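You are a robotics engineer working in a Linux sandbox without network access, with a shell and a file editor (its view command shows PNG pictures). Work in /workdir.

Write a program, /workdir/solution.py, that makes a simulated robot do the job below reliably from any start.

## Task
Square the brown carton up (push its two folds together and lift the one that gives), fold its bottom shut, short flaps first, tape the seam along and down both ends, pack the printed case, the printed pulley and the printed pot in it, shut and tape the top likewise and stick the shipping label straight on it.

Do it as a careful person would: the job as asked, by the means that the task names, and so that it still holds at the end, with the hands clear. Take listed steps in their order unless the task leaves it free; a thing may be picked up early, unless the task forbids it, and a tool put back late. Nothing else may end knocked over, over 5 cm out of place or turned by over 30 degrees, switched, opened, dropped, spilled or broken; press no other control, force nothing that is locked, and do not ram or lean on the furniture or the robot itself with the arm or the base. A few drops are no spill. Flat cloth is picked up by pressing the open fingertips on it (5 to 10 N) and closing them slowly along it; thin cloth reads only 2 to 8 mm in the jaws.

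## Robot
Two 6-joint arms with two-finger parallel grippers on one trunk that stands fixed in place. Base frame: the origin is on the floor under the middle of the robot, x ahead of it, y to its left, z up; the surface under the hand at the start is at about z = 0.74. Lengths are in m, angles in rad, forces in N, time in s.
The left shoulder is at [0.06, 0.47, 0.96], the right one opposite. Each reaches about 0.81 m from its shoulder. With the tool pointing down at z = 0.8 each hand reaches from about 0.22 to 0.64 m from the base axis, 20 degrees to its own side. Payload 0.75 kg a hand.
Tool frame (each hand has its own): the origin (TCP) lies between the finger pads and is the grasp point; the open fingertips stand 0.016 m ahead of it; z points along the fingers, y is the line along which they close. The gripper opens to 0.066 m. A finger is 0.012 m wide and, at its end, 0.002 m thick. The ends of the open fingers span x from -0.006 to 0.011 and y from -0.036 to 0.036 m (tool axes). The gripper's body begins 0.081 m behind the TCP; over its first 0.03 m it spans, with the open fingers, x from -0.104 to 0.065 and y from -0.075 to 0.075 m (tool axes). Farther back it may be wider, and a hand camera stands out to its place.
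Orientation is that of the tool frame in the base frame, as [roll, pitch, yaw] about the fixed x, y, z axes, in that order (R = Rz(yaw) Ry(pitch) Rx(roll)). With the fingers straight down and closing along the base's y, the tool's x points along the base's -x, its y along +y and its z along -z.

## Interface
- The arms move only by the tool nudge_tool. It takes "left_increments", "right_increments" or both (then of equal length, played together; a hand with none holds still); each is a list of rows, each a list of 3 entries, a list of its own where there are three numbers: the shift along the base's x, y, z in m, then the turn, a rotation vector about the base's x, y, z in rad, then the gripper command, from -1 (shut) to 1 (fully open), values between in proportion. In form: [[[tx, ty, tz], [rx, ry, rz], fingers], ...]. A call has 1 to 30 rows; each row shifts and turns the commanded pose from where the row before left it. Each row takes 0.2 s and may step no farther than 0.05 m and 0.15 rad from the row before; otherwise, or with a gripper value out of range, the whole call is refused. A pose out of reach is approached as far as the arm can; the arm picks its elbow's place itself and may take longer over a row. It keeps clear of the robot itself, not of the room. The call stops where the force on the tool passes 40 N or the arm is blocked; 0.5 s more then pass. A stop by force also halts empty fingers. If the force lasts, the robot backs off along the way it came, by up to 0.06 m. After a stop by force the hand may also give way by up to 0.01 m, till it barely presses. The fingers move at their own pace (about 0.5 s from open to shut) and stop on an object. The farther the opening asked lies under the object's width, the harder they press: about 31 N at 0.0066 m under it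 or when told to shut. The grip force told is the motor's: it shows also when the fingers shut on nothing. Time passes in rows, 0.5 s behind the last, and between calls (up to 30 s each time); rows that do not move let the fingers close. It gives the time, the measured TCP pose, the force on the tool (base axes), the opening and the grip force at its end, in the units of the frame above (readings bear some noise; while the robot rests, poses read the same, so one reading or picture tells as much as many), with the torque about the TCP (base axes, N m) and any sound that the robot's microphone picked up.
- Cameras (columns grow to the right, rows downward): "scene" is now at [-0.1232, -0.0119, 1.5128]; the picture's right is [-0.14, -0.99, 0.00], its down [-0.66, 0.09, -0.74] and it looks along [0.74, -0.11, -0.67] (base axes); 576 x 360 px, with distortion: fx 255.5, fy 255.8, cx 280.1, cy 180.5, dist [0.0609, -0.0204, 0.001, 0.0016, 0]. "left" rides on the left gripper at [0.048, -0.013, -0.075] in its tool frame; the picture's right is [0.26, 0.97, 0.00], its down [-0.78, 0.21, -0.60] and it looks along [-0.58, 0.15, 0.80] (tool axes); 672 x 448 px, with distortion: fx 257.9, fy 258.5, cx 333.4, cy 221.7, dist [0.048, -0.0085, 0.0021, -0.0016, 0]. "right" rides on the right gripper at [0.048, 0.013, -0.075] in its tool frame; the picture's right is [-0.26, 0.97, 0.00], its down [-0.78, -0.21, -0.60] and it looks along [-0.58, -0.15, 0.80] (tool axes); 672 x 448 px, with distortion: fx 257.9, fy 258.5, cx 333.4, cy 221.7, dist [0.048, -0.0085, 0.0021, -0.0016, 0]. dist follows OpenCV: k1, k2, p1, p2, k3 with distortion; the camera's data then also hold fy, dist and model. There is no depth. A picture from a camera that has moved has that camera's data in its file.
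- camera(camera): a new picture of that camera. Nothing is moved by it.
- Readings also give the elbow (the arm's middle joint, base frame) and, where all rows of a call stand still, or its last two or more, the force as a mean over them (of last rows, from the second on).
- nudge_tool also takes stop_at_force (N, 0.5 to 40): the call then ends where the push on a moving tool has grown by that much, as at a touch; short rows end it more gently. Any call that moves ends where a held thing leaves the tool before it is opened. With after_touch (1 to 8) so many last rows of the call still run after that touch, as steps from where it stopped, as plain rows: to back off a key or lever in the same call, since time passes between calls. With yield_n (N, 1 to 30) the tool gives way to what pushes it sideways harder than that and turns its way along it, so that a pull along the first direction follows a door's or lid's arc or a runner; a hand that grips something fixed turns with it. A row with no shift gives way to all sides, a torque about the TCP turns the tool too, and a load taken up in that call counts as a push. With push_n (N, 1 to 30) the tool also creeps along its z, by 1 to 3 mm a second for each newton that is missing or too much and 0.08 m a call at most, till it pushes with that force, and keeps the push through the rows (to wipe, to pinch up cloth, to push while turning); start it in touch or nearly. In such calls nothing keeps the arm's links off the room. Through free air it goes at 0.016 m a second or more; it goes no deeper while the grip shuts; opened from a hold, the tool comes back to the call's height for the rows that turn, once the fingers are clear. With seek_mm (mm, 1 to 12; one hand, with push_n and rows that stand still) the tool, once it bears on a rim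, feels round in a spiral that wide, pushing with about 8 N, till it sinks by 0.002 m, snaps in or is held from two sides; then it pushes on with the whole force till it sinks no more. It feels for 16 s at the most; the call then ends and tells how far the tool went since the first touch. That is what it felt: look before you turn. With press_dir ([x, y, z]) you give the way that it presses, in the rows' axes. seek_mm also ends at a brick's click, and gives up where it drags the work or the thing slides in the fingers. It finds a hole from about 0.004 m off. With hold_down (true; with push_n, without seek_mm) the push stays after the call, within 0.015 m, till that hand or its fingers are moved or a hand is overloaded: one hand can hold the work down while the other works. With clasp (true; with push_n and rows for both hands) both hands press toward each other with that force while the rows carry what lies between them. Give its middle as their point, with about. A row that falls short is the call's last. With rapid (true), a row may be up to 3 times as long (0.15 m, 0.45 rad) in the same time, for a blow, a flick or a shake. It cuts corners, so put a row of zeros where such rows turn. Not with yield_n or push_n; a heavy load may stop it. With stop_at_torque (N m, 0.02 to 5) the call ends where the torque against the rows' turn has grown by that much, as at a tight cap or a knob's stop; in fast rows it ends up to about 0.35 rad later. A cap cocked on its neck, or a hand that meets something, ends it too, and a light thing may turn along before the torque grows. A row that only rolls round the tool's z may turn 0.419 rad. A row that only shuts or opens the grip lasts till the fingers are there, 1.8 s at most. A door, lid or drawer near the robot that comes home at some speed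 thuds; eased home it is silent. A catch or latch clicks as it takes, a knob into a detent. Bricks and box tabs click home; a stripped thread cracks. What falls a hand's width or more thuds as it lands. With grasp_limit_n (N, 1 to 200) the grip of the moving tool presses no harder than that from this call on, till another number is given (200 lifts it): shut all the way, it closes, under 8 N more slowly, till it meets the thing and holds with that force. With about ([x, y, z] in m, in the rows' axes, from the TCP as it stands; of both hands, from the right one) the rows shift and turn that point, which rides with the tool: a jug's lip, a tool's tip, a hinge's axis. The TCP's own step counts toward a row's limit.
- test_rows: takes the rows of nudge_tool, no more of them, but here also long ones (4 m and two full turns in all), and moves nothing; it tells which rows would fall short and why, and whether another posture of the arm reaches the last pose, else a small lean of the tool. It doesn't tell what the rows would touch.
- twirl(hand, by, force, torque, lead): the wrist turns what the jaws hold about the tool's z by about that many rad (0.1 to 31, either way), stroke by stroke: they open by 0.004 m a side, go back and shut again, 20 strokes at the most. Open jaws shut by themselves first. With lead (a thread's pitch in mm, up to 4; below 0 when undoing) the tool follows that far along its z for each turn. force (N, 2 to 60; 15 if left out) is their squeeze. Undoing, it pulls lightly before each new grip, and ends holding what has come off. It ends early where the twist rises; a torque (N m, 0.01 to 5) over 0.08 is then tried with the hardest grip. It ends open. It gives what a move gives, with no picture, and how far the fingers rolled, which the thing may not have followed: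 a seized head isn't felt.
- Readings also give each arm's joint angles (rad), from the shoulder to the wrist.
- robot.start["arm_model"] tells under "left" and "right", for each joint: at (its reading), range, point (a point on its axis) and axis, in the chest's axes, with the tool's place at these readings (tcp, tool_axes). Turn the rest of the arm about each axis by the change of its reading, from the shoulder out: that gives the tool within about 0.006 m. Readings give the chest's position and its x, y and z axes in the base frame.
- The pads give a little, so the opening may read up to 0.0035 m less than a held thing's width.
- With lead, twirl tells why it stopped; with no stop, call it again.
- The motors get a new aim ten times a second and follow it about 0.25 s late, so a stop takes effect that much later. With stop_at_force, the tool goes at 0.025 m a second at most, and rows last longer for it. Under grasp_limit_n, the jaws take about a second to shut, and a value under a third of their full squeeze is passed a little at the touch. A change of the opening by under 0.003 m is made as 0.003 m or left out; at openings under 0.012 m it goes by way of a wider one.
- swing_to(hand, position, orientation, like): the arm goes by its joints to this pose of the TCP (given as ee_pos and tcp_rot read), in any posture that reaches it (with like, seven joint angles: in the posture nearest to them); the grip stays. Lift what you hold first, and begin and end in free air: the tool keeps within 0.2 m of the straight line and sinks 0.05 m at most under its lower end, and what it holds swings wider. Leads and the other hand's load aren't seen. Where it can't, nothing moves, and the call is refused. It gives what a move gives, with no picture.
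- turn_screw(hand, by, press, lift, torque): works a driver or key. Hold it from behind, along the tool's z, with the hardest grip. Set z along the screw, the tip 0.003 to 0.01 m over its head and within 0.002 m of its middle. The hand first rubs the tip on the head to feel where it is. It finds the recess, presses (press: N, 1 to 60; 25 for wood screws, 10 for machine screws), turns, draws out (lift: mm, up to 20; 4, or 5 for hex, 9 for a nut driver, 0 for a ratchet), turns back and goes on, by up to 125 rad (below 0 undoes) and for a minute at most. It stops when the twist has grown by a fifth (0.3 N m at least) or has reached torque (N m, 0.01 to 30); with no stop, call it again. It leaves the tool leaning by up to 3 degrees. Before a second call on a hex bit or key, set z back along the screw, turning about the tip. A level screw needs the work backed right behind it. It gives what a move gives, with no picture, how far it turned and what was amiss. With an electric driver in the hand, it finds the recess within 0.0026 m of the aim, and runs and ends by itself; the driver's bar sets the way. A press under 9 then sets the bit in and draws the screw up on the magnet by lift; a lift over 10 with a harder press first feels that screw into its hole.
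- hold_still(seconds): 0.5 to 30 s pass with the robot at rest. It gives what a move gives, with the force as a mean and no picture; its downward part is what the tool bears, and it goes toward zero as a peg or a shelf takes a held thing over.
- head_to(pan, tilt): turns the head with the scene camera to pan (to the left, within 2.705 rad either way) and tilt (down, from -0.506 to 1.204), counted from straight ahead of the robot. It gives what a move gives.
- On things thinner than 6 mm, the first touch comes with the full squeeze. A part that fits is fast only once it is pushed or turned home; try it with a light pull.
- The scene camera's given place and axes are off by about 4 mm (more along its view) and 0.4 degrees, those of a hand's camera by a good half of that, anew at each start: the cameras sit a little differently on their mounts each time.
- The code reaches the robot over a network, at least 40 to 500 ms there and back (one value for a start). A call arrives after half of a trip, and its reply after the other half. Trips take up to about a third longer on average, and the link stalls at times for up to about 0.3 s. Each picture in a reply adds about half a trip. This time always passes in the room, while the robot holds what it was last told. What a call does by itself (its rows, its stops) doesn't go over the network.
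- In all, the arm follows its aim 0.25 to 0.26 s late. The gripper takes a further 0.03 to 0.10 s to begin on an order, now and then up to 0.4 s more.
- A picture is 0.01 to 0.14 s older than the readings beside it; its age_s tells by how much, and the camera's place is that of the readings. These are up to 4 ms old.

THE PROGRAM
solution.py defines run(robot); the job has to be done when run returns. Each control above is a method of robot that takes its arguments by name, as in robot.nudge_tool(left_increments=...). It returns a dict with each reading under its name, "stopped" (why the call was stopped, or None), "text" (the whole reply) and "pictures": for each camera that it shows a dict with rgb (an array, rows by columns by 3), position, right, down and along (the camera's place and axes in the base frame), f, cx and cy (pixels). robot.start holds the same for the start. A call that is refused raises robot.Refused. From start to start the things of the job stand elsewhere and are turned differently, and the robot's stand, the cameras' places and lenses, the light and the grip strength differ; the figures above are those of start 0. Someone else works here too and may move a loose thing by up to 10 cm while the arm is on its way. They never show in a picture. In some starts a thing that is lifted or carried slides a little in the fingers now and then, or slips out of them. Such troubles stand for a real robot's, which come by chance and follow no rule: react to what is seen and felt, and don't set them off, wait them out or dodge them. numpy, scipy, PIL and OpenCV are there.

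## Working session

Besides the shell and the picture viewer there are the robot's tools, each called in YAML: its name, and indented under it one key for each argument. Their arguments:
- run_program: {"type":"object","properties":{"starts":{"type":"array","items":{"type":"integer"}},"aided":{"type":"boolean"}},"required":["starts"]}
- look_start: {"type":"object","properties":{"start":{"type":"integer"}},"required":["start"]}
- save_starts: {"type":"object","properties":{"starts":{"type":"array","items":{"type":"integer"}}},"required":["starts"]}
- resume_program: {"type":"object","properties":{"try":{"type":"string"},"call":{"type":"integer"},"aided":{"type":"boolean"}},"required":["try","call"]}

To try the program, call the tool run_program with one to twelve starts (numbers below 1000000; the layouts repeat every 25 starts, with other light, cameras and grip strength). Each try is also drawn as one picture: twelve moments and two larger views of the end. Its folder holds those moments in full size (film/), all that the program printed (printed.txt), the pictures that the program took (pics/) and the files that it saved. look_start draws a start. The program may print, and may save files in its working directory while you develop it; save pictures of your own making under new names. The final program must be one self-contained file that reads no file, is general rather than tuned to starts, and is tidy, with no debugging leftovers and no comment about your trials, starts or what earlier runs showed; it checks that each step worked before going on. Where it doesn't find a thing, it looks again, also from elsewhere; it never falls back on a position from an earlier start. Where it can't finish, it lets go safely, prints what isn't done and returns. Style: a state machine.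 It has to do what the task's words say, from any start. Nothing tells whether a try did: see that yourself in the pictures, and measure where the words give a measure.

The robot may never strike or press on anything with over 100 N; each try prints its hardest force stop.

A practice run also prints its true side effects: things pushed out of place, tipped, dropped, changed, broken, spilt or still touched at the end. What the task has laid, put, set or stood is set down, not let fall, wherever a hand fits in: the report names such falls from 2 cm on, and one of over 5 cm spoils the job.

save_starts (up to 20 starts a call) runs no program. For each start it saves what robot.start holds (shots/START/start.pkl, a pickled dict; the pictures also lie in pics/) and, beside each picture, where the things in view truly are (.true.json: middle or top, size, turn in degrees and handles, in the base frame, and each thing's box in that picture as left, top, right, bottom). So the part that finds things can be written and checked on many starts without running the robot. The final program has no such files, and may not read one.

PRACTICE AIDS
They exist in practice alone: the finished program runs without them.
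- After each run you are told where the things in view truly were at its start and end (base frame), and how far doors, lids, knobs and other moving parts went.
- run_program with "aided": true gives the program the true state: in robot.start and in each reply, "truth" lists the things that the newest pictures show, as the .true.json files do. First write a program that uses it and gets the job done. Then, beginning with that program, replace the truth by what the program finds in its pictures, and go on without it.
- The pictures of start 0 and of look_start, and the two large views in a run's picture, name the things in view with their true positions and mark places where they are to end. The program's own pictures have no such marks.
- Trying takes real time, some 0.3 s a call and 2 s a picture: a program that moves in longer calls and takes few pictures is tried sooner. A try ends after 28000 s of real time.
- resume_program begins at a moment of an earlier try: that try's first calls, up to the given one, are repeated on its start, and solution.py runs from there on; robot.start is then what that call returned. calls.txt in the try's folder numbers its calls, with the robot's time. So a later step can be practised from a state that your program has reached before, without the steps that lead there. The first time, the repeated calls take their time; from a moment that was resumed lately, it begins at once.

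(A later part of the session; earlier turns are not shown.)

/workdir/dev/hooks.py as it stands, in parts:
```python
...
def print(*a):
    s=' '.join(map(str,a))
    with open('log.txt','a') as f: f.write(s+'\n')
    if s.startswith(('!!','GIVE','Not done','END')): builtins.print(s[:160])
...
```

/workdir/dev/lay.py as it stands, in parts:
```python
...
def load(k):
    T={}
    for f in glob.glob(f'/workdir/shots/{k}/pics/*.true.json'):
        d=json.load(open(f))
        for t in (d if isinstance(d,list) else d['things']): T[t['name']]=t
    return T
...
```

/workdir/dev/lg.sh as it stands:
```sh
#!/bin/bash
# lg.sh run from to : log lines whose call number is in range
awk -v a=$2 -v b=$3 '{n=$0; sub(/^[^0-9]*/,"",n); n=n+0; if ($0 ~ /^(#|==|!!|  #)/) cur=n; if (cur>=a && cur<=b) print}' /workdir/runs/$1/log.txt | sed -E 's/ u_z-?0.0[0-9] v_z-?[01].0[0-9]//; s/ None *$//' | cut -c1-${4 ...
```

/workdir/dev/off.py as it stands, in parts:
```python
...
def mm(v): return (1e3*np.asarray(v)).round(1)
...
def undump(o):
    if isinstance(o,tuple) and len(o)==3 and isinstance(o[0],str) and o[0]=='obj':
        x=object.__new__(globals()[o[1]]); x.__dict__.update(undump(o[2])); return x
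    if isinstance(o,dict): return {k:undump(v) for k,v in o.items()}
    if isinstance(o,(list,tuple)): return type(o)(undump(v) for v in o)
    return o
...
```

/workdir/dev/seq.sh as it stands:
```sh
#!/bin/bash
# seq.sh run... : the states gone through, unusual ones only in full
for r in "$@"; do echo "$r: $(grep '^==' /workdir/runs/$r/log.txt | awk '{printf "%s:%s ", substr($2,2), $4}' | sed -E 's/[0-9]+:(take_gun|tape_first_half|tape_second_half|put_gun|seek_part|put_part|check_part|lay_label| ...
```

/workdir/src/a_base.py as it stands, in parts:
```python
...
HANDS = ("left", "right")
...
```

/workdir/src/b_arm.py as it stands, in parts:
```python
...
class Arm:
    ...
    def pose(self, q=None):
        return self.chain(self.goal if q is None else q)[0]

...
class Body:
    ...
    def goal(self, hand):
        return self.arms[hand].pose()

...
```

```bash
cd /workdir; for r in 107_start0 107_start3 107_start5 108_start4 108_start7; do echo $r; grep -E '^#[0-9]+ 0\.0[0-9]+ \[' runs/$r/log.txt | cut -c1-120; done; cat dev/off.py; python3 - <<'E'
import pickle,numpy as np
np.set_printoptions(precision=3,suppress=True,linewidth=200)
for run in ('107_start0','107_start3','108_start4','108_start7','108_start6','108_start2','108_start1'):
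    d=pickle.load(open(f'/workdir/runs/{run}/ck_29.pkl','rb'))[3]
    for h in ('left','right'):
        a=d[2]['body'][2]['arms'][h][2]; print(run,h,np.degrees(a['offset']).round(1),a['trim'])
E
```

```text
107_start0
#462 0.0496 [ 4 -1  9]  T:[381  37 793] y160 s87 u_z0.00 v_z1.00 B93/93/90/90
#487 0.0505 [ 0 -2  6]  T:[380  37 793] y160 s87 u_z-0.00 v_z1.00 B93/93/90/90
#510 0.0058 [ 3 -2 14]  T:[380  37 793] y160 s87 u_z0.00 v_z1.00 B93/93/90/90
107_start3
#251 0.0492 [ 2  0 10]  T:[357  55 793] y169 s87 u_z0.00 v_z1.00 B92/92/90/90
#271 0.0503 [ 1 -3  8]  T:[357  55 793] y169 s87 u_z-0.00 v_z1.00 B92/92/90/90
#291 0.0067 [1 0 1]  T:[358  55 793] y169 s87 u_z0.00 v_z1.00 B92/90/90/90
107_start5
#253 0.0499 [5 0 9]  T:[364  81 793] y156 s88 u_z0.00 v_z1.00 B92/91/90/90
#274 0.0505 [ 0 -5  8]  T:[363  81 793] y156 s88 u_z-0.00 v_z1.00 B92/91/90/90
#294 0.0067 [0 0 0]  T:[364  81 793] y156 s88 u_z0.00 v_z1.00 B92/90/90/90
108_start4
#267 0.0493 [ 5 -1  9]  T:[348  17 793] y153 s87 u_z0.00 v_z1.00 B90/90/90/90
#290 0.0504 [-2 -5  6]  T:[347  17 793] y153 s87 u_z-0.00 v_z1.00 B90/90/90/90
#314 0.0048 [ 1 -1  1]  T:[348  17 793] y153 s87 u_z0.00 v_z1.00 B90/90/90/90
108_start7
#390 0.0496 [-1 -1 28]  T:[375  76 793] y153 s87 u_z-0.00 v_z1.00 B91/90/90/90
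#417 0.0506 [-6  3 25]  T:[375  76 793] y153 s87 u_z-0.00 v_z1.00 B91/90/90/90
#444 0.0048 [-5  0 29]  T:[375  76 793] y153 s87 u_z0.00 v_z1.00 B91/90/90/90
import glob,pickle,sys,time,os
for f in sorted(glob.glob('/workdir/src/*.py')): exec(compile(open(f).read(),f,'exec'))
np.set_printoptions(precision=2,suppress=True,linewidth=200)
def mm(v): return (1e3*np.asarray(v)).round(1)
MODEL=pickle.load(open('/workdir/shots/0/start.pkl','rb'))['arm_model']
def mkarms():
    A={h:Arm(h,MODEL[h],vec(0,0,0.96)) for h in HANDS}
    for a in A.values(): a.goal=a.q=np.zeros(6)
    return A
def loadview(f,arms=None):
    d=pickle.load(open(f,'rb')); v=View(d['pic'],d.get('gains',1.0)); v.T=d['T']; v.truth={t['name'].replace('brown carton ',''):t for t in d['truth'] or []}; v.file=f; v.reply=d['r']
    h={'l':'left','r':'right','s':'scene'}[f[-5]]
    if h!='scene':
        a=(arms or mkarms())[h]; v.joints=np.array(d['r'][h+'_joint angles'])[Arm.JOINTS]*a.signs
    if 'pose' in d: v.p,v.R=d['pose']
    return h,v
def hsv(v): return cv2.cvtColor(v.rgb,cv2.COLOR_RGB2HSV)
def true_carton(T,seen=None):
    """centre, R, shear"""
    S={k:v for k,v in T.items() if seen is None or k in seen}
    th=S['left wall']['now'] if 'left wall' in S else 180-S['back wall']['now'] if 'back wall' in S else S['right wall']['now'] if 'right wall' in S else 90
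    e=vec(np.cos(rad(th)),0,np.sin(rad(th))); P=[];Q=[];D=[];E=[]; f=-0.075*e
    M={'front':(f,0.0505,-X),'back':(f+0.15*e,0.0505,X),'left':(f+0.075*e-0.11*X,0.0465,e),'right':(f+0.075*e+0.11*X,0.0465,-e)}
    for s_,(p,hv,ax) in M.items():
        for n,sg in (('bottom',-1),('top',1)):
            t=S.get(f'{s_} {n} flap')
            if t: P.append(p+sg*hv*Y); Q.append(t['pivot']); D.append(-sg*ax); E.append(t['axis'])
    if len(P)<2: return None
    for n in ('left wall','back wall'):
        if n in S: D.append(-Y); E.append(S[n]['axis'])
    P,Q,D,E=map(np.array,(P,Q,D,E))
    R=Rotation.align_vectors(np.vstack([Q-Q.mean(0),0.05*E]),np.vstack([P-P.mean(0),0.05*D]))[0].as_matrix()
    return Q.mean(0)-R@P.mean(0),R,th
def overlay(v,c,scale=3,box=None,im=None):
    pts,_=c.edges(0.006); pts=pts[~c.hides(pts,v.p)]
    if im is None: im=cv2.resize(v.rgb,None,fx=scale,fy=scale,interpolation=cv2.INTER_CUBIC)
    for p in (v.project(pts)+0.5)*scale-0.5: cv2.circle(im,(int(round(p[0])),int(round(p[1]))),1,(0,255,255),-1)
    return im if box is None else im[box[1]*scale:box[3]*scale,box[0]*scale:box[2]*scale]
class FakeRobot:
    start=pickle.load(open('/workdir/shots/0/start.pkl','rb'))
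def layout_job(k):
    L=pickle.load(open('/workdir/dev/L.pkl','rb'))[k]; T=L['T']; j=Job(FakeRobot()); c,R,th=true_carton(T)
    j.carton=Carton(c,bearing(R[:,0]),0,2); j.room.front,back=L['lim']; j.room.put("leaflet", vec(back + 0.1, 0, 0), 0, (0.2, 1.2), 1.0)
    g=L['gun'] or (vec(0.42,-0.34,0.769),0.0)
    if 'red tape gun' in T: g=vec(*T['red tape gun']['centre']),rad(T['red tape gun']['yaw'])
    t=T['shipping label']; G=globals(); old=G['find_gun'],G['find_part'],G['find_feeder']
    G['find_gun']=lambda v:g; G['find_part']=lambda v,n,f=0.749:(vec(*T['printed '+n]['centre'][:2],f),rad(T['printed '+n]['yaw'])); G['find_feeder']=lambda v:(vec(*t['centre']),rad(t['yaw']+90),1)
    j.note_things(None); G['find_gun'],G['find_part'],G['find_feeder']=old
    for h in HANDS: j.body.arms[h].goal=j.body.arms[h].resting()
    return j
def undump(o):
    if isinstance(o,tuple) and len(o)==3 and isinstance(o[0],str) and o[0]=='obj':
        x=object.__new__(globals()[o[1]]); x.__dict__.update(undump(o[2])); return x
    if isinstance(o,dict): return {k:undump(v) for k,v in o.items()}
    if isinstance(o,(list,tuple)): return type(o)(undump(v) for v in o)
    return o
def ckjob(run,n):
    state,n,T,d=pickle.load(open(f'/workdir/runs/{run}/ck_{n}.pkl','rb')); j=undump(d); j.T=T; return j
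107_start0 left [ 0.   0.   0.1 -1.5 -0.2 -0.5] [0. 0. 0. 0. 0. 0.]
107_start0 right [-0.8  0.1  0.1  1.9  3.1  2.8] [0. 0. 0. 0. 0. 0.]
107_start3 left [-0.5 -0.1 -0.1  2.9  0.5 -0.8] [0. 0. 0. 0. 0. 0.]
107_start3 right [ 0.5 -0.  -0.1 -0.5 -1.9 -1.5] [0. 0. 0. 0. 0. 0.]
108_start4 left [ 0.6 -0.  -0.1 -2.   0.3  1.7] [0. 0. 0. 0. 0. 0.]
108_start4 right [ 0.8 -0.  -0.1 -2.7 -0.6 -0.4] [0. 0. 0. 0. 0. 0.]
108_start7 left [ 0.   0.1 -0.2 -3.3 -2.7 -0.8] [0. 0. 0. 0. 0. 0.]
108_start7 right [-0.8  0.   0.1 -0.4  1.   0.4] [0. 0. 0. 0. 0. 0.]
108_start6 left [ 0.7 -0.  -0.  -3.2  2.2  0.3] [0. 0. 0. 0. 0. 0.]
108_start6 right [-0.   0.1 -0.   2.3 -1.1 -1.9] [0. 0. 0. 0. 0. 0.]
108_start2 left [ 0.5 -0.1  0.  -3.  -0.4 -3.8] [0. 0. 0. 0. 0. 0.]
108_start2 right [-0.1  0.1  0.  -0.1  0.4 -0.3] [0. 0. 0. 0. 0. 0.]
108_start1 left [ 0.5  0.   0.  -1.3  1.7 -2.3] [0. 0. 0. 0. 0. 0.]
108_start1 right [ 0.8 -0.1 -0.2 -2.6  1.   2.4] [0. 0. 0. 0. 0. 0.]
```

```bash
cd /workdir; cat src/c_view.py; sed -n 386,392p runs/108_start7/calls.txt | cut -c1-200
```

```text
# ---------------------------------------------------------------- cameras

class View:
    """An undistorted picture and the pose of its camera."""

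    def __init__(self, picture, gains=1.0):
        self.p = np.array(picture["position"], float)
        self.R = Rotation.from_matrix(
            np.column_stack([picture["right"], picture["down"], picture["along"]])).as_matrix()
        self.given = self.p, self.R
        self.focal = vec(picture["f"], picture.get("fy", picture["f"]))
        self.centre = vec(picture["cx"], picture["cy"])
        K = np.eye(3)
        K[:2, :2], K[:2, 2] = np.diag(self.focal), self.centre
        self.raw = cv2.undistort(np.ascontiguousarray(picture["rgb"]), K,
                                 np.array(picture.get("dist", np.zeros(5)), float))
        self.joints = None
        self.develop(gains)

    def develop(self, gains):
        """Takes out the camera's brightness and colour cast, and finds the edges."""
        self.rgb = np.clip(self.raw * gains, 0, 255).astype(np.uint8)
        self.hsv = cv2.cvtColor(self.rgb, cv2.COLOR_RGB2HSV)
        smooth = cv2.GaussianBlur(self.rgb.astype(np.float32), (0, 0), 0.8) + 8
        # the robot is dark and grey, and so is whatever the picture does not cover
        self.dark = (smooth[..., 0] < 1.3 * smooth[..., 2]) & (smooth.max(2) < 95)
        shade = np.log(smooth @ vec(0.25, 0.35, 0.4).astype(np.float32))
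        self.slope = np.dstack([cv2.Sobel(shade, cv2.CV_32F, *order) / 4 for order in ((1, 0), (0, 1))]
                               + [np.ones_like(shade)])
        self.slope[ndimage.binary_dilation(self.dark, iterations=2, border_value=1)] = 0

    def project(self, points):
        local = (points - self.p) @ self.R
        return local[..., :2] / np.maximum(local[..., 2:], 1e-3) * self.focal + self.centre

    def rays(self, pixels):
        flat = (np.asarray(pixels, float) - self.centre) / self.focal
        return np.concatenate([flat, np.ones(flat.shape[:-1] + (1,))], -1) @ self.R.T

    def on_plane(self, pixels, point, normal=Z):
        rays = self.rays(pixels)
        return self.p + rays * ((point - self.p) @ normal / (rays @ normal))[..., None]

    def sample(self, points, image=None):
        """The picture's values at a 2-d array of points; zero outside it."""
        pixels = self.project(points).astype(np.float32)
        return cv2.remap(self.rgb if image is None else image, pixels, None, cv2.INTER_LINEAR)


def grid(origin, first, second, sizes, step):
    """Points on a plane; the array's rows run along the first axis."""
    a, b = (np.arange(-size / 2, size / 2, step) for size in sizes)
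    return origin + a[:, None, None] * first + b[None, :, None] * second


def balance(views):
    """Gains that give the table its usual colour in the pictures of one camera."""
    points = grid(vec(0.48, 0, TABLE), X, Y, (0.36, 0.9), 0.01)
    rgb = np.vstack([view.sample(points, view.raw).reshape(-1, 3) for view in views]).astype(float)
    gains = vec(200, 168, 126) / np.percentile(rgb[(rgb[:, 0] > 1.15 * rgb[:, 2]) & (rgb[:, 0] > 70)], 70, axis=0)
    for view in views:
        view.develop(gains)
    return gains


def grain_marks(view):
    """Marks in the table's grain: their places as seen from this view, and what they look like."""
    points = grid(vec(0.52, 0, TABLE), X, Y, (0.66, 1.4), 0.001)
    grey = cv2.cvtColor(view.sample(points), cv2.COLOR_RGB2GRAY)
    usable = (grey > 70) & (norm(points - view.p, axis=2) < 0.6)
    keys, looks = cv2.SIFT_create(1500, contrastThreshold=0.01).detectAndCompute(
        grey, cv2.erode(usable.astype(np.uint8), np.ones((13, 13))))
    pixels = np.array([key.pt[::-1] for key in keys]).reshape(-1, 2)
    return points[0, 0] + 0.001 * np.pad(pixels, ((0, 0), (0, 1))), looks


def shared_marks(a, b):
    """Places of the marks that two views have in common, as each of them sees them."""
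    near = (np.abs(a[0][:, None, 0] - b[0][:, 0]) < 0.07) & (np.abs(a[0][:, None, 1] - b[0][:, 1]) < 0.07)
    if near.sum() < 1000:
        return None
    pairs = [(m[0].queryIdx, m[0].trainIdx)
             for m in cv2.BFMatcher().knnMatch(a[1], b[1], 2, mask=near.astype(np.uint8))
             if len(m) == 2 and m[0].distance < 0.75 * m[1].distance]
    if len(pairs) < 15:
        return None
    first, second = (marks[0][list(index)] for marks, index in zip((a, b), zip(*pairs)))
    good = cv2.findHomography(first[:, :2], second[:, :2], cv2.RANSAC, 0.001)[1]
    if good is None or good.sum() < 12:
        return None
    good = np.flatnonzero(good)
    good = good[np.linspace(0, len(good) - 1, min(len(good), 40)).astype(int)]
    return first[good], second[good]


def calibrate(arms, views):
    """Finds the errors of joints and camera mounts that make all views of the table agree.

    views is a list of (hand, View). Returns the numbers of agreeing marks for the two hands.
    """
    marks = [grain_marks(view) for _, view in views]
    index, rays = [], []
    for i, j in itertools.combinations(range(len(views)), 2):
        shared = shared_marks(marks[i], marks[j])
        if shared:
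            index += [(i, j)] * len(shared[0])
            rays.append(np.stack([(points - views[k][1].p) @ views[k][1].R
                                  for k, points in zip((i, j), shared)], 1))
    if not rays:
        return [0, 0]
    index, rays = np.array(index), np.vstack(rays)
    spread = np.tile([0.005, 0.003, 0.003] + [0.04] * 3 + [0.0025] * 3 + [0.005] * 3, 2)
    heights = np.array([view.p[2] for _, view in views])[index].sum(1) - 2 * TABLE

    def errors(x):
        x = dict(zip(HANDS, (x * spread).reshape(2, 12)))
        p, R = map(np.array, zip(*(arms[h].camera(view, x[h][:6], x[h][6:]) for h, view in views)))
        p, d = p[index], np.einsum("nkij,nkj->nki", R[index], rays)
        hits = p[..., :2] + d[..., :2] * (TABLE - p[..., 2:]) / d[..., 2:]
        return (hits[:, 0] - hits[:, 1]) * (heights / (p[..., 2].sum(1) - 2 * TABLE))[:, None]

    x = np.zeros(24)
    for tolerance in (0.03, 0.01, 0.004, 0.002, 0.002, 0.002):
        e = errors(x)
        J = np.array([(errors(x + 1e-4 * dx) - e).ravel() / 1e-4 for dx in np.eye(24)])
        weight = np.repeat(1 / (1 + (norm(e, axis=1) / tolerance) ** 2), 2) / 0.004 ** 2
        x -= np.linalg.solve((J * weight) @ J.T + np.eye(24), (J * weight) @ e.ravel() + x)
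    for h, found in zip(HANDS, (x * spread).reshape(2, 12)):
        arm = arms[h]
        arm.goal, arm.q = arm.goal + found[:6] - arm.offset, arm.q + found[:6] - arm.offset
        arm.offset, arm.mount = found[:6], found[6:]
    for h, view in views:
        view.p, view.R = arms[h].camera(view, arms[h].offset, arms[h].mount)
    agreeing = index[norm(errors(x), axis=1) < 0.003]
    return [sum(views[i][0] == h for i in agreeing.ravel()) for h in HANDS]
386 712.6 s nudge_tool
387 713.6 s nudge_tool
388 714.6 s nudge_tool
389 715.0 s camera
390 719.1 s nudge_tool
391 720.3 s nudge_tool
392 723.6 s nudge_tool
```

```bash
cd /workdir; cat > /tmp/a.py <<'E'
exec(open('/workdir/dev/off.py').read())
run=sys.argv[1]
for f in sorted(glob.glob(f'/workdir/runs/{run}/ck_*.pkl'),key=lambda f:int(f.split('_')[-1][:-4])):
    st,n,T,d=pickle.load(open(f,'rb')); j=undump(d); o=f'{n} {st[:10]}'
    for h in HANDS:
        a=j.body.arms[h]; o+=f" {h[0]} sent-read{mm(a.sent[0]-a.pose(a.q-a.offset)[0]).round().astype(int)} trim{(a.trim*1e3).round().astype(int)}"
    if 60<n<400: print(o)
E
python3 /tmp/a.py 108_start7; grep -A3 '#128' runs/108_start7/log.txt | cut -c1-400 | head
```

```text
69 stand_up l sent-read[-2  3 10] trim[ 3  0 -4 -2  2  1] r sent-read[-2 -1 10] trim[-2  1 -7 -7  6  6]
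89 fold_short l sent-read[-2  0  9] trim[ 3  5 -1 -2  0  1] r sent-read[0 0 5] trim[-2  1 -7 -7  6  6]
101 fold_long l sent-read[-1  1  9] trim[ 3  5 -1 -2  0  1] r sent-read[-1 -4  6] trim[-2  1 -7 -7  6  6]
117 take_gun l sent-read[ -2   7 -26] trim[ 3  5 -1 -2  0  1] r sent-read[ 3 -3  4] trim[-2  1 -7 -7  6  6]
128 recover l sent-read[ -1   7 -26] trim[ 3  5 -1 -2  0  1] r sent-read[0 0 0] trim[ -2   2 -10  -2   8  -1]
135 take_stock l sent-read[ -4  10 -31] trim[ 3  5 -1 -2  0  1] r sent-read[-8  2  5] trim[ -2   2 -10  -2   8  -1]
137 fold_long l sent-read[ -4  10 -31] trim[ 3  5 -1 -2  0  1] r sent-read[-8  2  5] trim[ -2   2 -10  -2   8  -1]
156 take_gun l sent-read[ -4  15 -57] trim[-10  50  41  80 -14 -80] r sent-read[-2  0 -1] trim[ 12   4  32  34 -55 -24]
175 aim_gun l sent-read[ -5  14 -57] trim[-10  50  41  80 -14 -80] r sent-read[-7  4 10] trim[ 0 16  3  4 -3 -2]
182 tape_first l sent-read[ -5  14 -57] trim[-10  50  41  80 -14 -80] r sent-read[-12  -6  30] trim[ 0 16  3  4 -3 -2]
205 tape_secon l sent-read[ -5  14 -57] trim[-10  50  41  80 -14 -80] r sent-read[ -3   4 -10] trim[ 0 16  3  4 -3 -2]
208 recover l sent-read[-11  19 -73] trim[-10  50  41  80 -14 -80] r sent-read[ -4   3 -12] trim[ 0 16  3  4 -3 -2]
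209 put_gun l sent-read[-10  19 -74] trim[-10  50  41  80 -14 -80] r sent-read[-9 -7 31] trim[ 0 16  3  4 -3 -2]
223 check_tape l sent-read[ -5  10 -32] trim[-10  50  41  80 -14 -80] r sent-read[ 2  0 13] trim[ 0 16  3  4 -3 -2]
229 fold_long l sent-read[ -5  10 -32] trim[-10  50  41  80 -14 -80] r sent-read[-7  0 -1] trim[ 0 16  3  4 -3 -2]
248 take_gun l sent-read[ -4  14 -58] trim[-10  50  48  80 -19 -80] r sent-read[-2  0 -3] trim[  9   8  32  13 -54  -3]
267 aim_gun l sent-read[ -5  14 -57] trim[-10  50  48  80 -19 -80] r sent-read[-5  2 11] trim[ 1 15 -1  5  1  3]
272 tape_first l sent-read[ -5  14 -57] trim[-10  50  48  80 -19 -80] r sent-read[-12  -6  33] trim[ 1 15 -1  5  1  3]
295 tape_secon l sent-read[ -4  14 -58] trim[-10  50  48  80 -19 -80] r sent-read[ 0  2 -8] trim[ 1 15 -1  5  1  3]
316 put_gun l sent-read[-10  18 -75] trim[-10  50  48  80 -19 -80] r sent-read[-2 -9 30] trim[ 1 15 -1  5  1  3]
330 check_tape l sent-read[ -6   9 -32] trim[-10  50  48  80 -19 -80] r sent-read[ 4  0 11] trim[ 1 15 -1  5  1  3]
336 turn_over l sent-read[ -5   9 -33] trim[-10  50  48  80 -19 -80] r sent-read[-6 -3 -2] trim[ 1 15 -1  5  1  3]
367 seek_part l sent-read[ -8  12 -27] trim[ 16  80 -80  11  80  48] r sent-read[-2 -2 -3] trim[ -7  29  -1 -20  14  -5]
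368 pick_part l sent-read[ -8  12 -27] trim[ 16  80 -80  11  80  48] r sent-read[-2 -2 -3] trim[ -7  29  -1 -20  14  -5]
383 put_part l sent-read[ 1  7 -7] trim[  3  80 -30  69  10 -57] r sent-read[-2 -1 -5] trim[ -7  29  -1 -20  14  -5]
392 check_part l sent-read[ -4  10 -10] trim[ 31 -38  80 -69 -80 -36] r sent-read[-2  0 -5] trim[ -7  29  -1 -20  14  -5]
396 seek_part l sent-read[ -5  12 -30] trim[ 31 -38  80 -69 -80 -36] r sent-read[-2  0 -5] trim[ -7  29  -1 -20  14  -5]
397 pick_part l sent-read[ -5  12 -30] trim[ 31 -38  80 -69 -80 -36] r sent-read[-2  0 -5] trim[ -7  29  -1 -20  14  -5]
== #128 t=259 recover
== #135 t=276 take_stock
#136 feeder [ 608 -306  815] 1.63 None 
#137 see C[395 -59]y-26s86 0.579 
```

```bash
cd /workdir; python3 /tmp/a.py 108_start2 | head -12;  python3 /tmp/a.py 108_start5 | head -5; grep -h 'stopped in' runs/108_start2/log.txt | head -1
```

```text
78 place_open l sent-read[-2  1 12] trim[  0   7   6   0 -14   5] r sent-read[-2 -2  6] trim[-2 -2 -2  0 -2 -3]
91 place_open l sent-read[ 1  2 10] trim[ 0  1  3  0 -9  8] r sent-read[-2 -2  6] trim[-2 -2 -2  0 -2 -3]
104 fold_short l sent-read[-2  1  8] trim[  2   8 -12  -4   4   1] r sent-read[-1 -2  5] trim[-2 -2 -2  0 -2 -3]
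119 fold_long l sent-read[-2  2  9] trim[ 5 -4  3 -4 -4  4] r sent-read[-3 -3  7] trim[ -1  17 -41  -4  24   5]
127 recover l sent-read[0 0 0] trim[-2  3 -3  2  1 -7] r sent-read[ 3  8 10] trim[ -6   1   6  22  -2 -25]
134 take_stock l sent-read[ 0  7 -6] trim[-2  3 -3  2  1 -7] r sent-read[3 4 6] trim[ -6   1   6  22  -2 -25]
136 fold_long l sent-read[ 0  7 -6] trim[-2  3 -3  2  1 -7] r sent-read[3 4 6] trim[ -6   1   6  22  -2 -25]
144 recover l sent-read[0 0 0] trim[ 8 23 11 12 -6 -1] r sent-read[ 0 18 13] trim[  4   5   6  22 -23 -25]
151 take_stock l sent-read[ 0  6 -4] trim[ 8 23 11 12 -6 -1] r sent-read[-4 12 10] trim[  4   5   6  22 -23 -25]
153 fold_long l sent-read[ 0  6 -4] trim[ 8 23 11 12 -6 -1] r sent-read[-4 12 10] trim[  4   5   6  22 -23 -25]
162 recover l sent-read[0 0 0] trim[ 8 25  4  8 -6  5] r sent-read[-4 28 11] trim[ 26  21 -18  29 -33   9]
169 take_stock l sent-read[-2  3 -5] trim[ 8 25  4  8 -6  5] r sent-read[-5 23  9] trim[ 26  21 -18  29 -33   9]
68 stand_up l sent-read[-3  2 10] trim[ 0 -5  2  4  0  0] r sent-read[-1 -2 10] trim[-3 -2 -2  5 -5 -3]
82 recover l sent-read[0 0 0] trim[ 0  5  2  4 -4  0] r sent-read[-1 -1  6] trim[-3 -2 -2  5 -5 -3]
91 take_stock l sent-read[-2  0  8] trim[ 0  5  2  4 -4  0] r sent-read[-2 -2  6] trim[-3 -2 -2  5 -5 -3]
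93 place_flat l sent-read[-2  0  8] trim[ 0  5  2  4 -4  0] r sent-read[-2 -2  6] trim[-3 -2 -2  5 -5 -3]
96 recover l sent-read[0 0 0] trim[-4 72 20  4 -4 10] r sent-read[0 0 0] trim[-3  0 -2  5 -5 -3]
!! FAILED 127 fold_long an arm was stopped: stopped in row 4 (left hand): the force on the tool passed its limit at 47 N (the readings are from after the stop); the commanded pose is now the measured one
```

```bash
cd /workdir; dev/seq.sh 108_start1; grep -n '!!' runs/108_start1/log.txt | cut -c1-160; awk '/== .* tape_second_half/{f=1} f{print} /check_tape|recover/{if(f)exit}' runs/108_start1/log.txt | cut -c1-150;  awk '/== .* tape_second_half/{f=1} f{print} /check_tape|recover/{if(f)exit}' runs/108_start4/log.txt | cut -c1-150 | tail -12; grep -n 'ROLLER\b.*=\|HANDLE.*=\|HUB.*=' src/e_things.py
```

```text
108_start1: 29:place_flat 29:open_up 58:stand_up 78:place_open 78:fold_short 93:fold_long 128:aim_gun 182:recover 189:take_stock 191:fold_long 213:recover 220:take_stock 222:fold_long 242:recover 249:take_stock 251:fold_long 271:recover 278:take_stock 280:fold_long 302:recover 
109:!! FAILED 182 put_gun an arm was stopped: stopped in row 30 (right hand): the held thing left the tool; the commanded pose is now the measured one
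126:!! FAILED 213 take_gun the tape gun is not under the hand
142:!! FAILED 242 take_gun the tape gun is not under the hand
158:!! FAILED 271 take_gun the tape gun is not under the hand
174:!! FAILED 302 take_gun the tape gun is not under the hand
== #157 t=256 tape_second_half
#161 [50 12] at[53  2 13] lack[-3  2  1] st-3 true[59  3 10] lean20 side0 yaw1 piv41 rip rip
#162 [60 12] at[62  0 14] lack[-4  2  2] st-3 true[68  2 11] lean34 side-0 yaw2 piv42
#163 [70 12] at[72 -1 12] lack[-5  2  1] st-3 true[73  0 12] lean46 side-0 yaw1 piv41
#164 [80 12] at[79 -1 10] lack[-5  3 -1] st-3 true[81  1 11] lean46 side-0 yaw1 piv41 rip
#165 [90 12] at[89  0 10] lack[-4  3 -2] st-3 true[90  1 11] lean46 side-0 yaw1 piv41
#166 [97 12] at[97  0  9] lack[-4  3 -2] st-3 true[97  1 12] lean47 side-0 yaw1 piv41 rip
#167 [104  12] at[105   1   9] lack[-4  3 -2] st-3 true[103  -1  12] lean47 side1 yaw1 piv40
#168 [111  12] at[123  -3  -3] lack[-12   4  -9] st-3 true[152  -4 -19] lean34 side0 yaw-1 piv40
#169 [134 -24] at[134   5 -18] lack[ 0  1 -4] st0 true[137   5 -18] lean46 side-1 yaw-2 piv41
#170 [130 -24] at[131   3 -26] lack[-1 -1 -2] st0 true[134   1 -27] lean46 side-0 yaw-2 piv40
#171 [126 -24] at[120  -2 -22] lack[-4  0 -4] st0 true[124  -3 -25] lean47 side-1 yaw-3 piv40
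#172 [126 -22] at[116  -1 -18] lack[-7  1 -6] st0 true[125  -9 -24] lean45 side-3 yaw-9 piv36
#173 [126 -14] at[112   0 -15] lack[-11   1  -5] st0 true[125 -11 -25] lean44 side-4 yaw-13 piv35
  #174>> heard: snap, rip, snap
#174 [126 -30] at[109   3 -22] lack[-14  -1 -10] st0 true[127  -9 -33] lean43 side-5 yaw-14 piv34 snap rip snap
#175 [126 -44] at[109  13 -22] lack[-16  -8 -24] st0 true[126  -9 -33] lean45 side-6 yaw-15 piv32
#176 [144 -44] at[130  -5 -59] lack[ -7  -5 -15] st0 true[151 -19 -68] lean41 side-2 yaw-10 piv35
#178 off goal[144   0  52] read[143   2  55] true[168  -9  47] lean23 side1 yaw-9 piv37 C[-1  7]y-0
== #178 t=287 put_gun
  #182>> heard: thud
!! FAILED 182 put_gun an arm was stopped: stopped in row 30 (right hand): the held thing left the tool; the commanded pose is now the measured one
== #182 t=301 recover
#169 [134 -24] at[132   7 -18] lack[ 1  2 -4] st0 true[125   9  -9] lean50 side-1 yaw-0 piv34
#170 [130 -24] at[130   3 -26] lack[ 0  0 -3] st0 true[123   4 -17] lean51 side0 yaw1 piv33
#171 [126 -24] at[130   1 -26] lack[ 3 -1 -2] st0 true[123   4 -19] lean49 side-1 yaw0 piv34 rip
#172 [126 -22] at[124  -1 -18] lack[ 0 -1 -4] st0 true[125   0 -17] lean47 side-2 yaw-2 piv33
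#173 [126 -14] at[123   0 -13] lack[-2 -1 -5] st0 true[124   0 -14] lean47 side-2 yaw-3 piv32
#174 [126 -30] at[122   1 -27] lack[-2 -1 -7] st0 true[123  -1 -27] lean47 side-2 yaw-3 piv32 rip
#175 [126 -44] at[120   0 -44] lack[-4 -1 -7] st0 true[123  -1 -45] lean47 side-2 yaw-3 piv32 rip
#176 [144 -44] at[138   2 -44] lack[-1 -2 -7] st0 true[155   0 -56] lean42 side-2 yaw-3 piv32
  #177>> heard: snap
#178 off goal[144   0  52] read[141   4  56] true[166   5  47] lean23 side-1 yaw-2 piv33 C[1 4]y-0 snap
== #178 t=296 put_gun
== #192 t=328 check_tape
11:HUB, HANDLE, ROLLER = vec(0.035, 0.008, 0), vec(-0.094, -0.016, 0), vec(0.141, -0.05, 0)
```

```bash
cd /workdir; cat > dev/wb.py <<'E'
import sys,re,pickle,glob
for run in sys.argv[1:]:
    L=open(f'/workdir/runs/{run}/log.txt').read().split('\n'); out=[]; gf=None
    for f in glob.glob(f'/workdir/runs/{run}/ck_*.pkl'):
        st,n,T,d=pickle.load(open(f,'rb'))
        if st=='put_gun': gf=d[2]['body'][2]['reply']['right_grasp_force']
    for l in L:
        m=re.match(r'#\d+ \[ *(1[2-4]\d) +(-\d+)\] at\[ *(-?\d+) +(-?\d+) +(-?\d+)\] lack\[ *(-?\d+).*true\[ *(-?\d+) +(-?\d+) +(-?\d+)\].*yaw(-?\d+) piv(\d+)(.*)',l)
        if m and m[1]!='134': out.append(f"{m[3]}/{m[7]},{m[9]} y{m[10]}"+''.join(w[0].upper() for w in m[12].split()))
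        m=re.match(r'#\d+ off goal.*yaw(-?\d+) piv(\d+) C\[.*\]y-?\d+(.*)',l)
        if m: print(run,gf,' | '.join(out),'off y'+m[1],'p'+m[2],m[3]); out=[]
E
python3 dev/wb.py $(ls runs | grep -E '^10[5-8]_')
```

```text
105_start0 30.6 137/123,-20 y-2 | 126/123,-28 y-3R | 125/126,-23 y-8 | 125/126,-17 y-9R | 125/124,-31 y-8R | 125/125,-43 y-9S | 143/159,-62 y-10 off y-2 p40 
107_start0 31.6 137/123,-21 y-1 | 126/123,-27 y-5R | 126/125,-24 y-9 | 126/123,-17 y-10R | 127/126,-29 y-9R | 126/125,-43 y-8S | 145/161,-61 y-9 off y-3 p40 
107_start0 31.6 137/124,-22 y-0 | 123/123,-27 y-5R | 122/125,-26 y-9 | 123/125,-23 y-8 | 123/124,-32 y-9 | 122/125,-34 y-8S | 142/158,-68 y-7 off y-2 p38 
107_start0 31.6 134/124,-25 y-0 | 123/124,-30 y-4R | 122/125,-28 y-11 | 122/124,-24 y-11 | 121/123,-31 y-11 | 121/125,-33 y-12S | 138/146,-63 y-11 off y-7 p35 
107_start0 31.6 136/125,-20 y-0 | 123/124,-26 y-3R | 120/126,-24 y-11 | 120/126,-21 y-12 | 119/126,-31 y-12 | 118/126,-33 y-13S | 136/143,-59 y-9 off y-9 p36 
107_start3 32.7 139/123,-40 y-1 | 125/123,-46 y-5RS | 127/126,-42 y-7 | 127/126,-36 y-8 | 127/123,-40 y-8 | 128/124,-60 y-8 | 149/158,-74 y-7 off y-7 p37 
107_start3 32.7 135/125,-39 y0R | 127/123,-43 y-1S | 122/126,-36 y-6 | 121/126,-33 y-6R | 118/126,-34 y-9S | 118/126,-62 y-11 | 135/159,-79 y-10 off y-2 p38 
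107_start4 33.3 131/128,-17 y1 | 127/123,-17 y0R | 124/122,-14 y-2 | 122/124,-11 y-2 | 122/122,-23 y-2R | 121/123,-40 y-2R | 142/159,-56 y-2 off y-1 p31  snap
107_start4 33.3 129/132,-16 y1 | 125/124,-12 y1 | 120/123,-14 y-2R | 116/123,-13 y-2 | 116/124,-28 y-2R | 113/123,-43 y-2R | 129/157,-57 y-2 off y-2 p38  snap
107_start4 33.3 129/127,-16 y1 | 125/123,-16 y0R | 122/123,-17 y-1 | 119/123,-14 y-2 | 117/122,-26 y-2R | 115/123,-44 y-2R | 133/156,-56 y-1 off y-2 p23  snap
107_start4 33.3 129/128,-18 y1 | 124/125,-17 y0R | 122/122,-15 y-2 | 121/124,-12 y-2 | 119/123,-23 y-1R | 118/122,-40 y-1R | 136/158,-55 y-2 off y-1 p35  snap
107_start5 30.2 134/124,-27 y0 | 124/123,-32 y-2R | 123/124,-28 y-7 | 122/125,-20 y-7R | 122/125,-35 y-8 | 121/124,-52 y-8R | 139/158,-66 y-6 off y1 p45  snap
108_start1 21.0 131/134,-27 y-2 | 120/124,-25 y-3 | 116/125,-24 y-9 | 112/125,-25 y-13 | 109/127,-33 y-14SRS | 109/126,-33 y-15 | 130/151,-68 y-10 off y-9 p37 
108_start4 32.8 130/123,-17 y1 | 130/123,-19 y0R | 124/125,-17 y-2 | 123/124,-14 y-3 | 122/123,-27 y-3R | 120/123,-45 y-3R | 138/155,-56 y-3 off y-2 p33  snap
108_start4 32.8 137/124,-42 y-0 | 128/126,-44 y-2R | 127/125,-34 y-3S | 126/126,-30 y-5R | 126/126,-38 y-5S | 125/125,-64 y-6 | 149/162,-78 y-6 off y-4 p24 
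108_start6 24.7 128/128,-18 y-2 | 123/124,-18 y-2 | 120/123,-19 y-3R | 115/126,-21 y-6 | 113/125,-35 y-7 | 113/126,-50 y-7R | 130/159,-65 y-6 off y-6 p32  snap
108_start7 33.2 136/123,-25 y2 | 124/124,-30 y-0R | 121/123,-28 y-4 | 120/123,-22 y-3 | 121/123,-31 y-3 | 121/122,-49 y-4R | 137/155,-62 y-3 off y-1 p31  snap
```

```bash
cd /workdir; dev/lg.sh 108_start7 117 128 150 | grep -v '^=='; dev/lg.sh 108_start7 156 183 150 | grep -v '^=='; dev/lg.sh 108_start7 248 272 150 | grep -v '^=='; grep -h sight runs/10[5-8]_*/log.txt | awk '{print $NF, $(NF-1)}' | head -0; for r in $(ls runs | grep -E '^10[5-8]_'); do echo -n "$r: "; grep -E '\[-150 +35\]' runs/$r/log.txt | sed -E 's/.*piv([0-9-]+).*/\1/' | tr '\n' ' '; echo; done
```

```text
#117 see C[395 -53]y-26s88 0.416  T:[391 -49 866] y-25 s88 B94/94/90/90
#120 gun [11 -5  0] 18.7 [0.503, -0.512, 0.769] 20
#124 gun [-1  0  0] 18.6 [0.503, -0.512, 0.769] 20
#126 gun width 0.0218
!! FAILED 128 take_gun an arm was stopped: stopped in row 1 (right hand): the held thing left the tool; the commanded pose is now the measured one
#156 see C[394 -49]y-27s86 0.429  T:[392 -45 866] y-26 s88 B95/94/90/89
#159 gun [10 -4  0] 20.3 [0.501, -0.521, 0.769] 21
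#164 gun [0 0 0] 20.2 [0.501, -0.521, 0.769] 21
#166 gun width 0.0218
#176 seam C[392 -52]y-27s86 0.389  T:[392 -45 866] y-26 s88 B95/94/90/90
#177 [-150   35] at[-153    0   31] lack[2 0 3] st0 true[-159  -78   48] lean7 side24 yaw-0 piv15
#178 sight [  0 -64  16] 14.6 0.756
#179 [-150   35] at[-152   -1   36] lack[3 0 2] st0 true[-160  -12   33] lean7 side9 yaw-3 piv15
#180 sight [  0 -13  -1] 7.57 1.1
#181 [-150   35] at[-150   -1   35] lack[3 1 2] st0 true[-157   -2   35] lean7 side2 yaw1 piv15
#182 sight [0 0 1] 1.08 1.16
#183 [-150  -38] at[-148   -1  -31] lack[ 2  2 -2] st0 true[-154    4  -32] lean-1 side-0 yaw-4 piv15
#248 see C[394 -51]y-27s86 0.407  T:[393 -45 866] y-26 s88 B96/94/90/90
#251 gun [11 -4  0] 18.4 [0.507, -0.512, 0.769] 20
#256 gun [-1  0  0] 18.3 [0.507, -0.512, 0.769] 20
#258 gun width 0.0218
#268 seam C[394 -52]y-27s86 0.143  T:[392 -45 866] y-26 s88 B96/?/90/90
#269 [-150   35] at[-147    2   41] lack[-2 -1 -3] st0 true[-155  -23   42] lean7 side7 yaw-0 piv31 snap
#270 sight [  0 -29   2] 7.03 1.09
#271 [-150   35] at[-153   -1   31] lack[ 0 -1 -1] st0 true[-160    3   30] lean6 side1 yaw0 piv30
#272 sight [ 0 -1  1] 0.541 1.21
105_start0: 38 37 
105_start1: 
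105_start2: 
105_start3: 
105_start4: 
105_start5: 
106_start2: 
107_start0: 38 38 36 37 39 38 38 38 
107_start1: 45 45 
107_start2: 50 50 
107_start3: 38 38 36 36 
107_start4: 31 32 37 38 24 24 24 36 36 
107_start5: 39 40 38 38 
108_start1: 41 41 
108_start2: 
108_start4: 33 33 7 25 26 26 25 
108_start5: 
108_start6: 35 35 
108_start7: 15 15 15 31 30 
```

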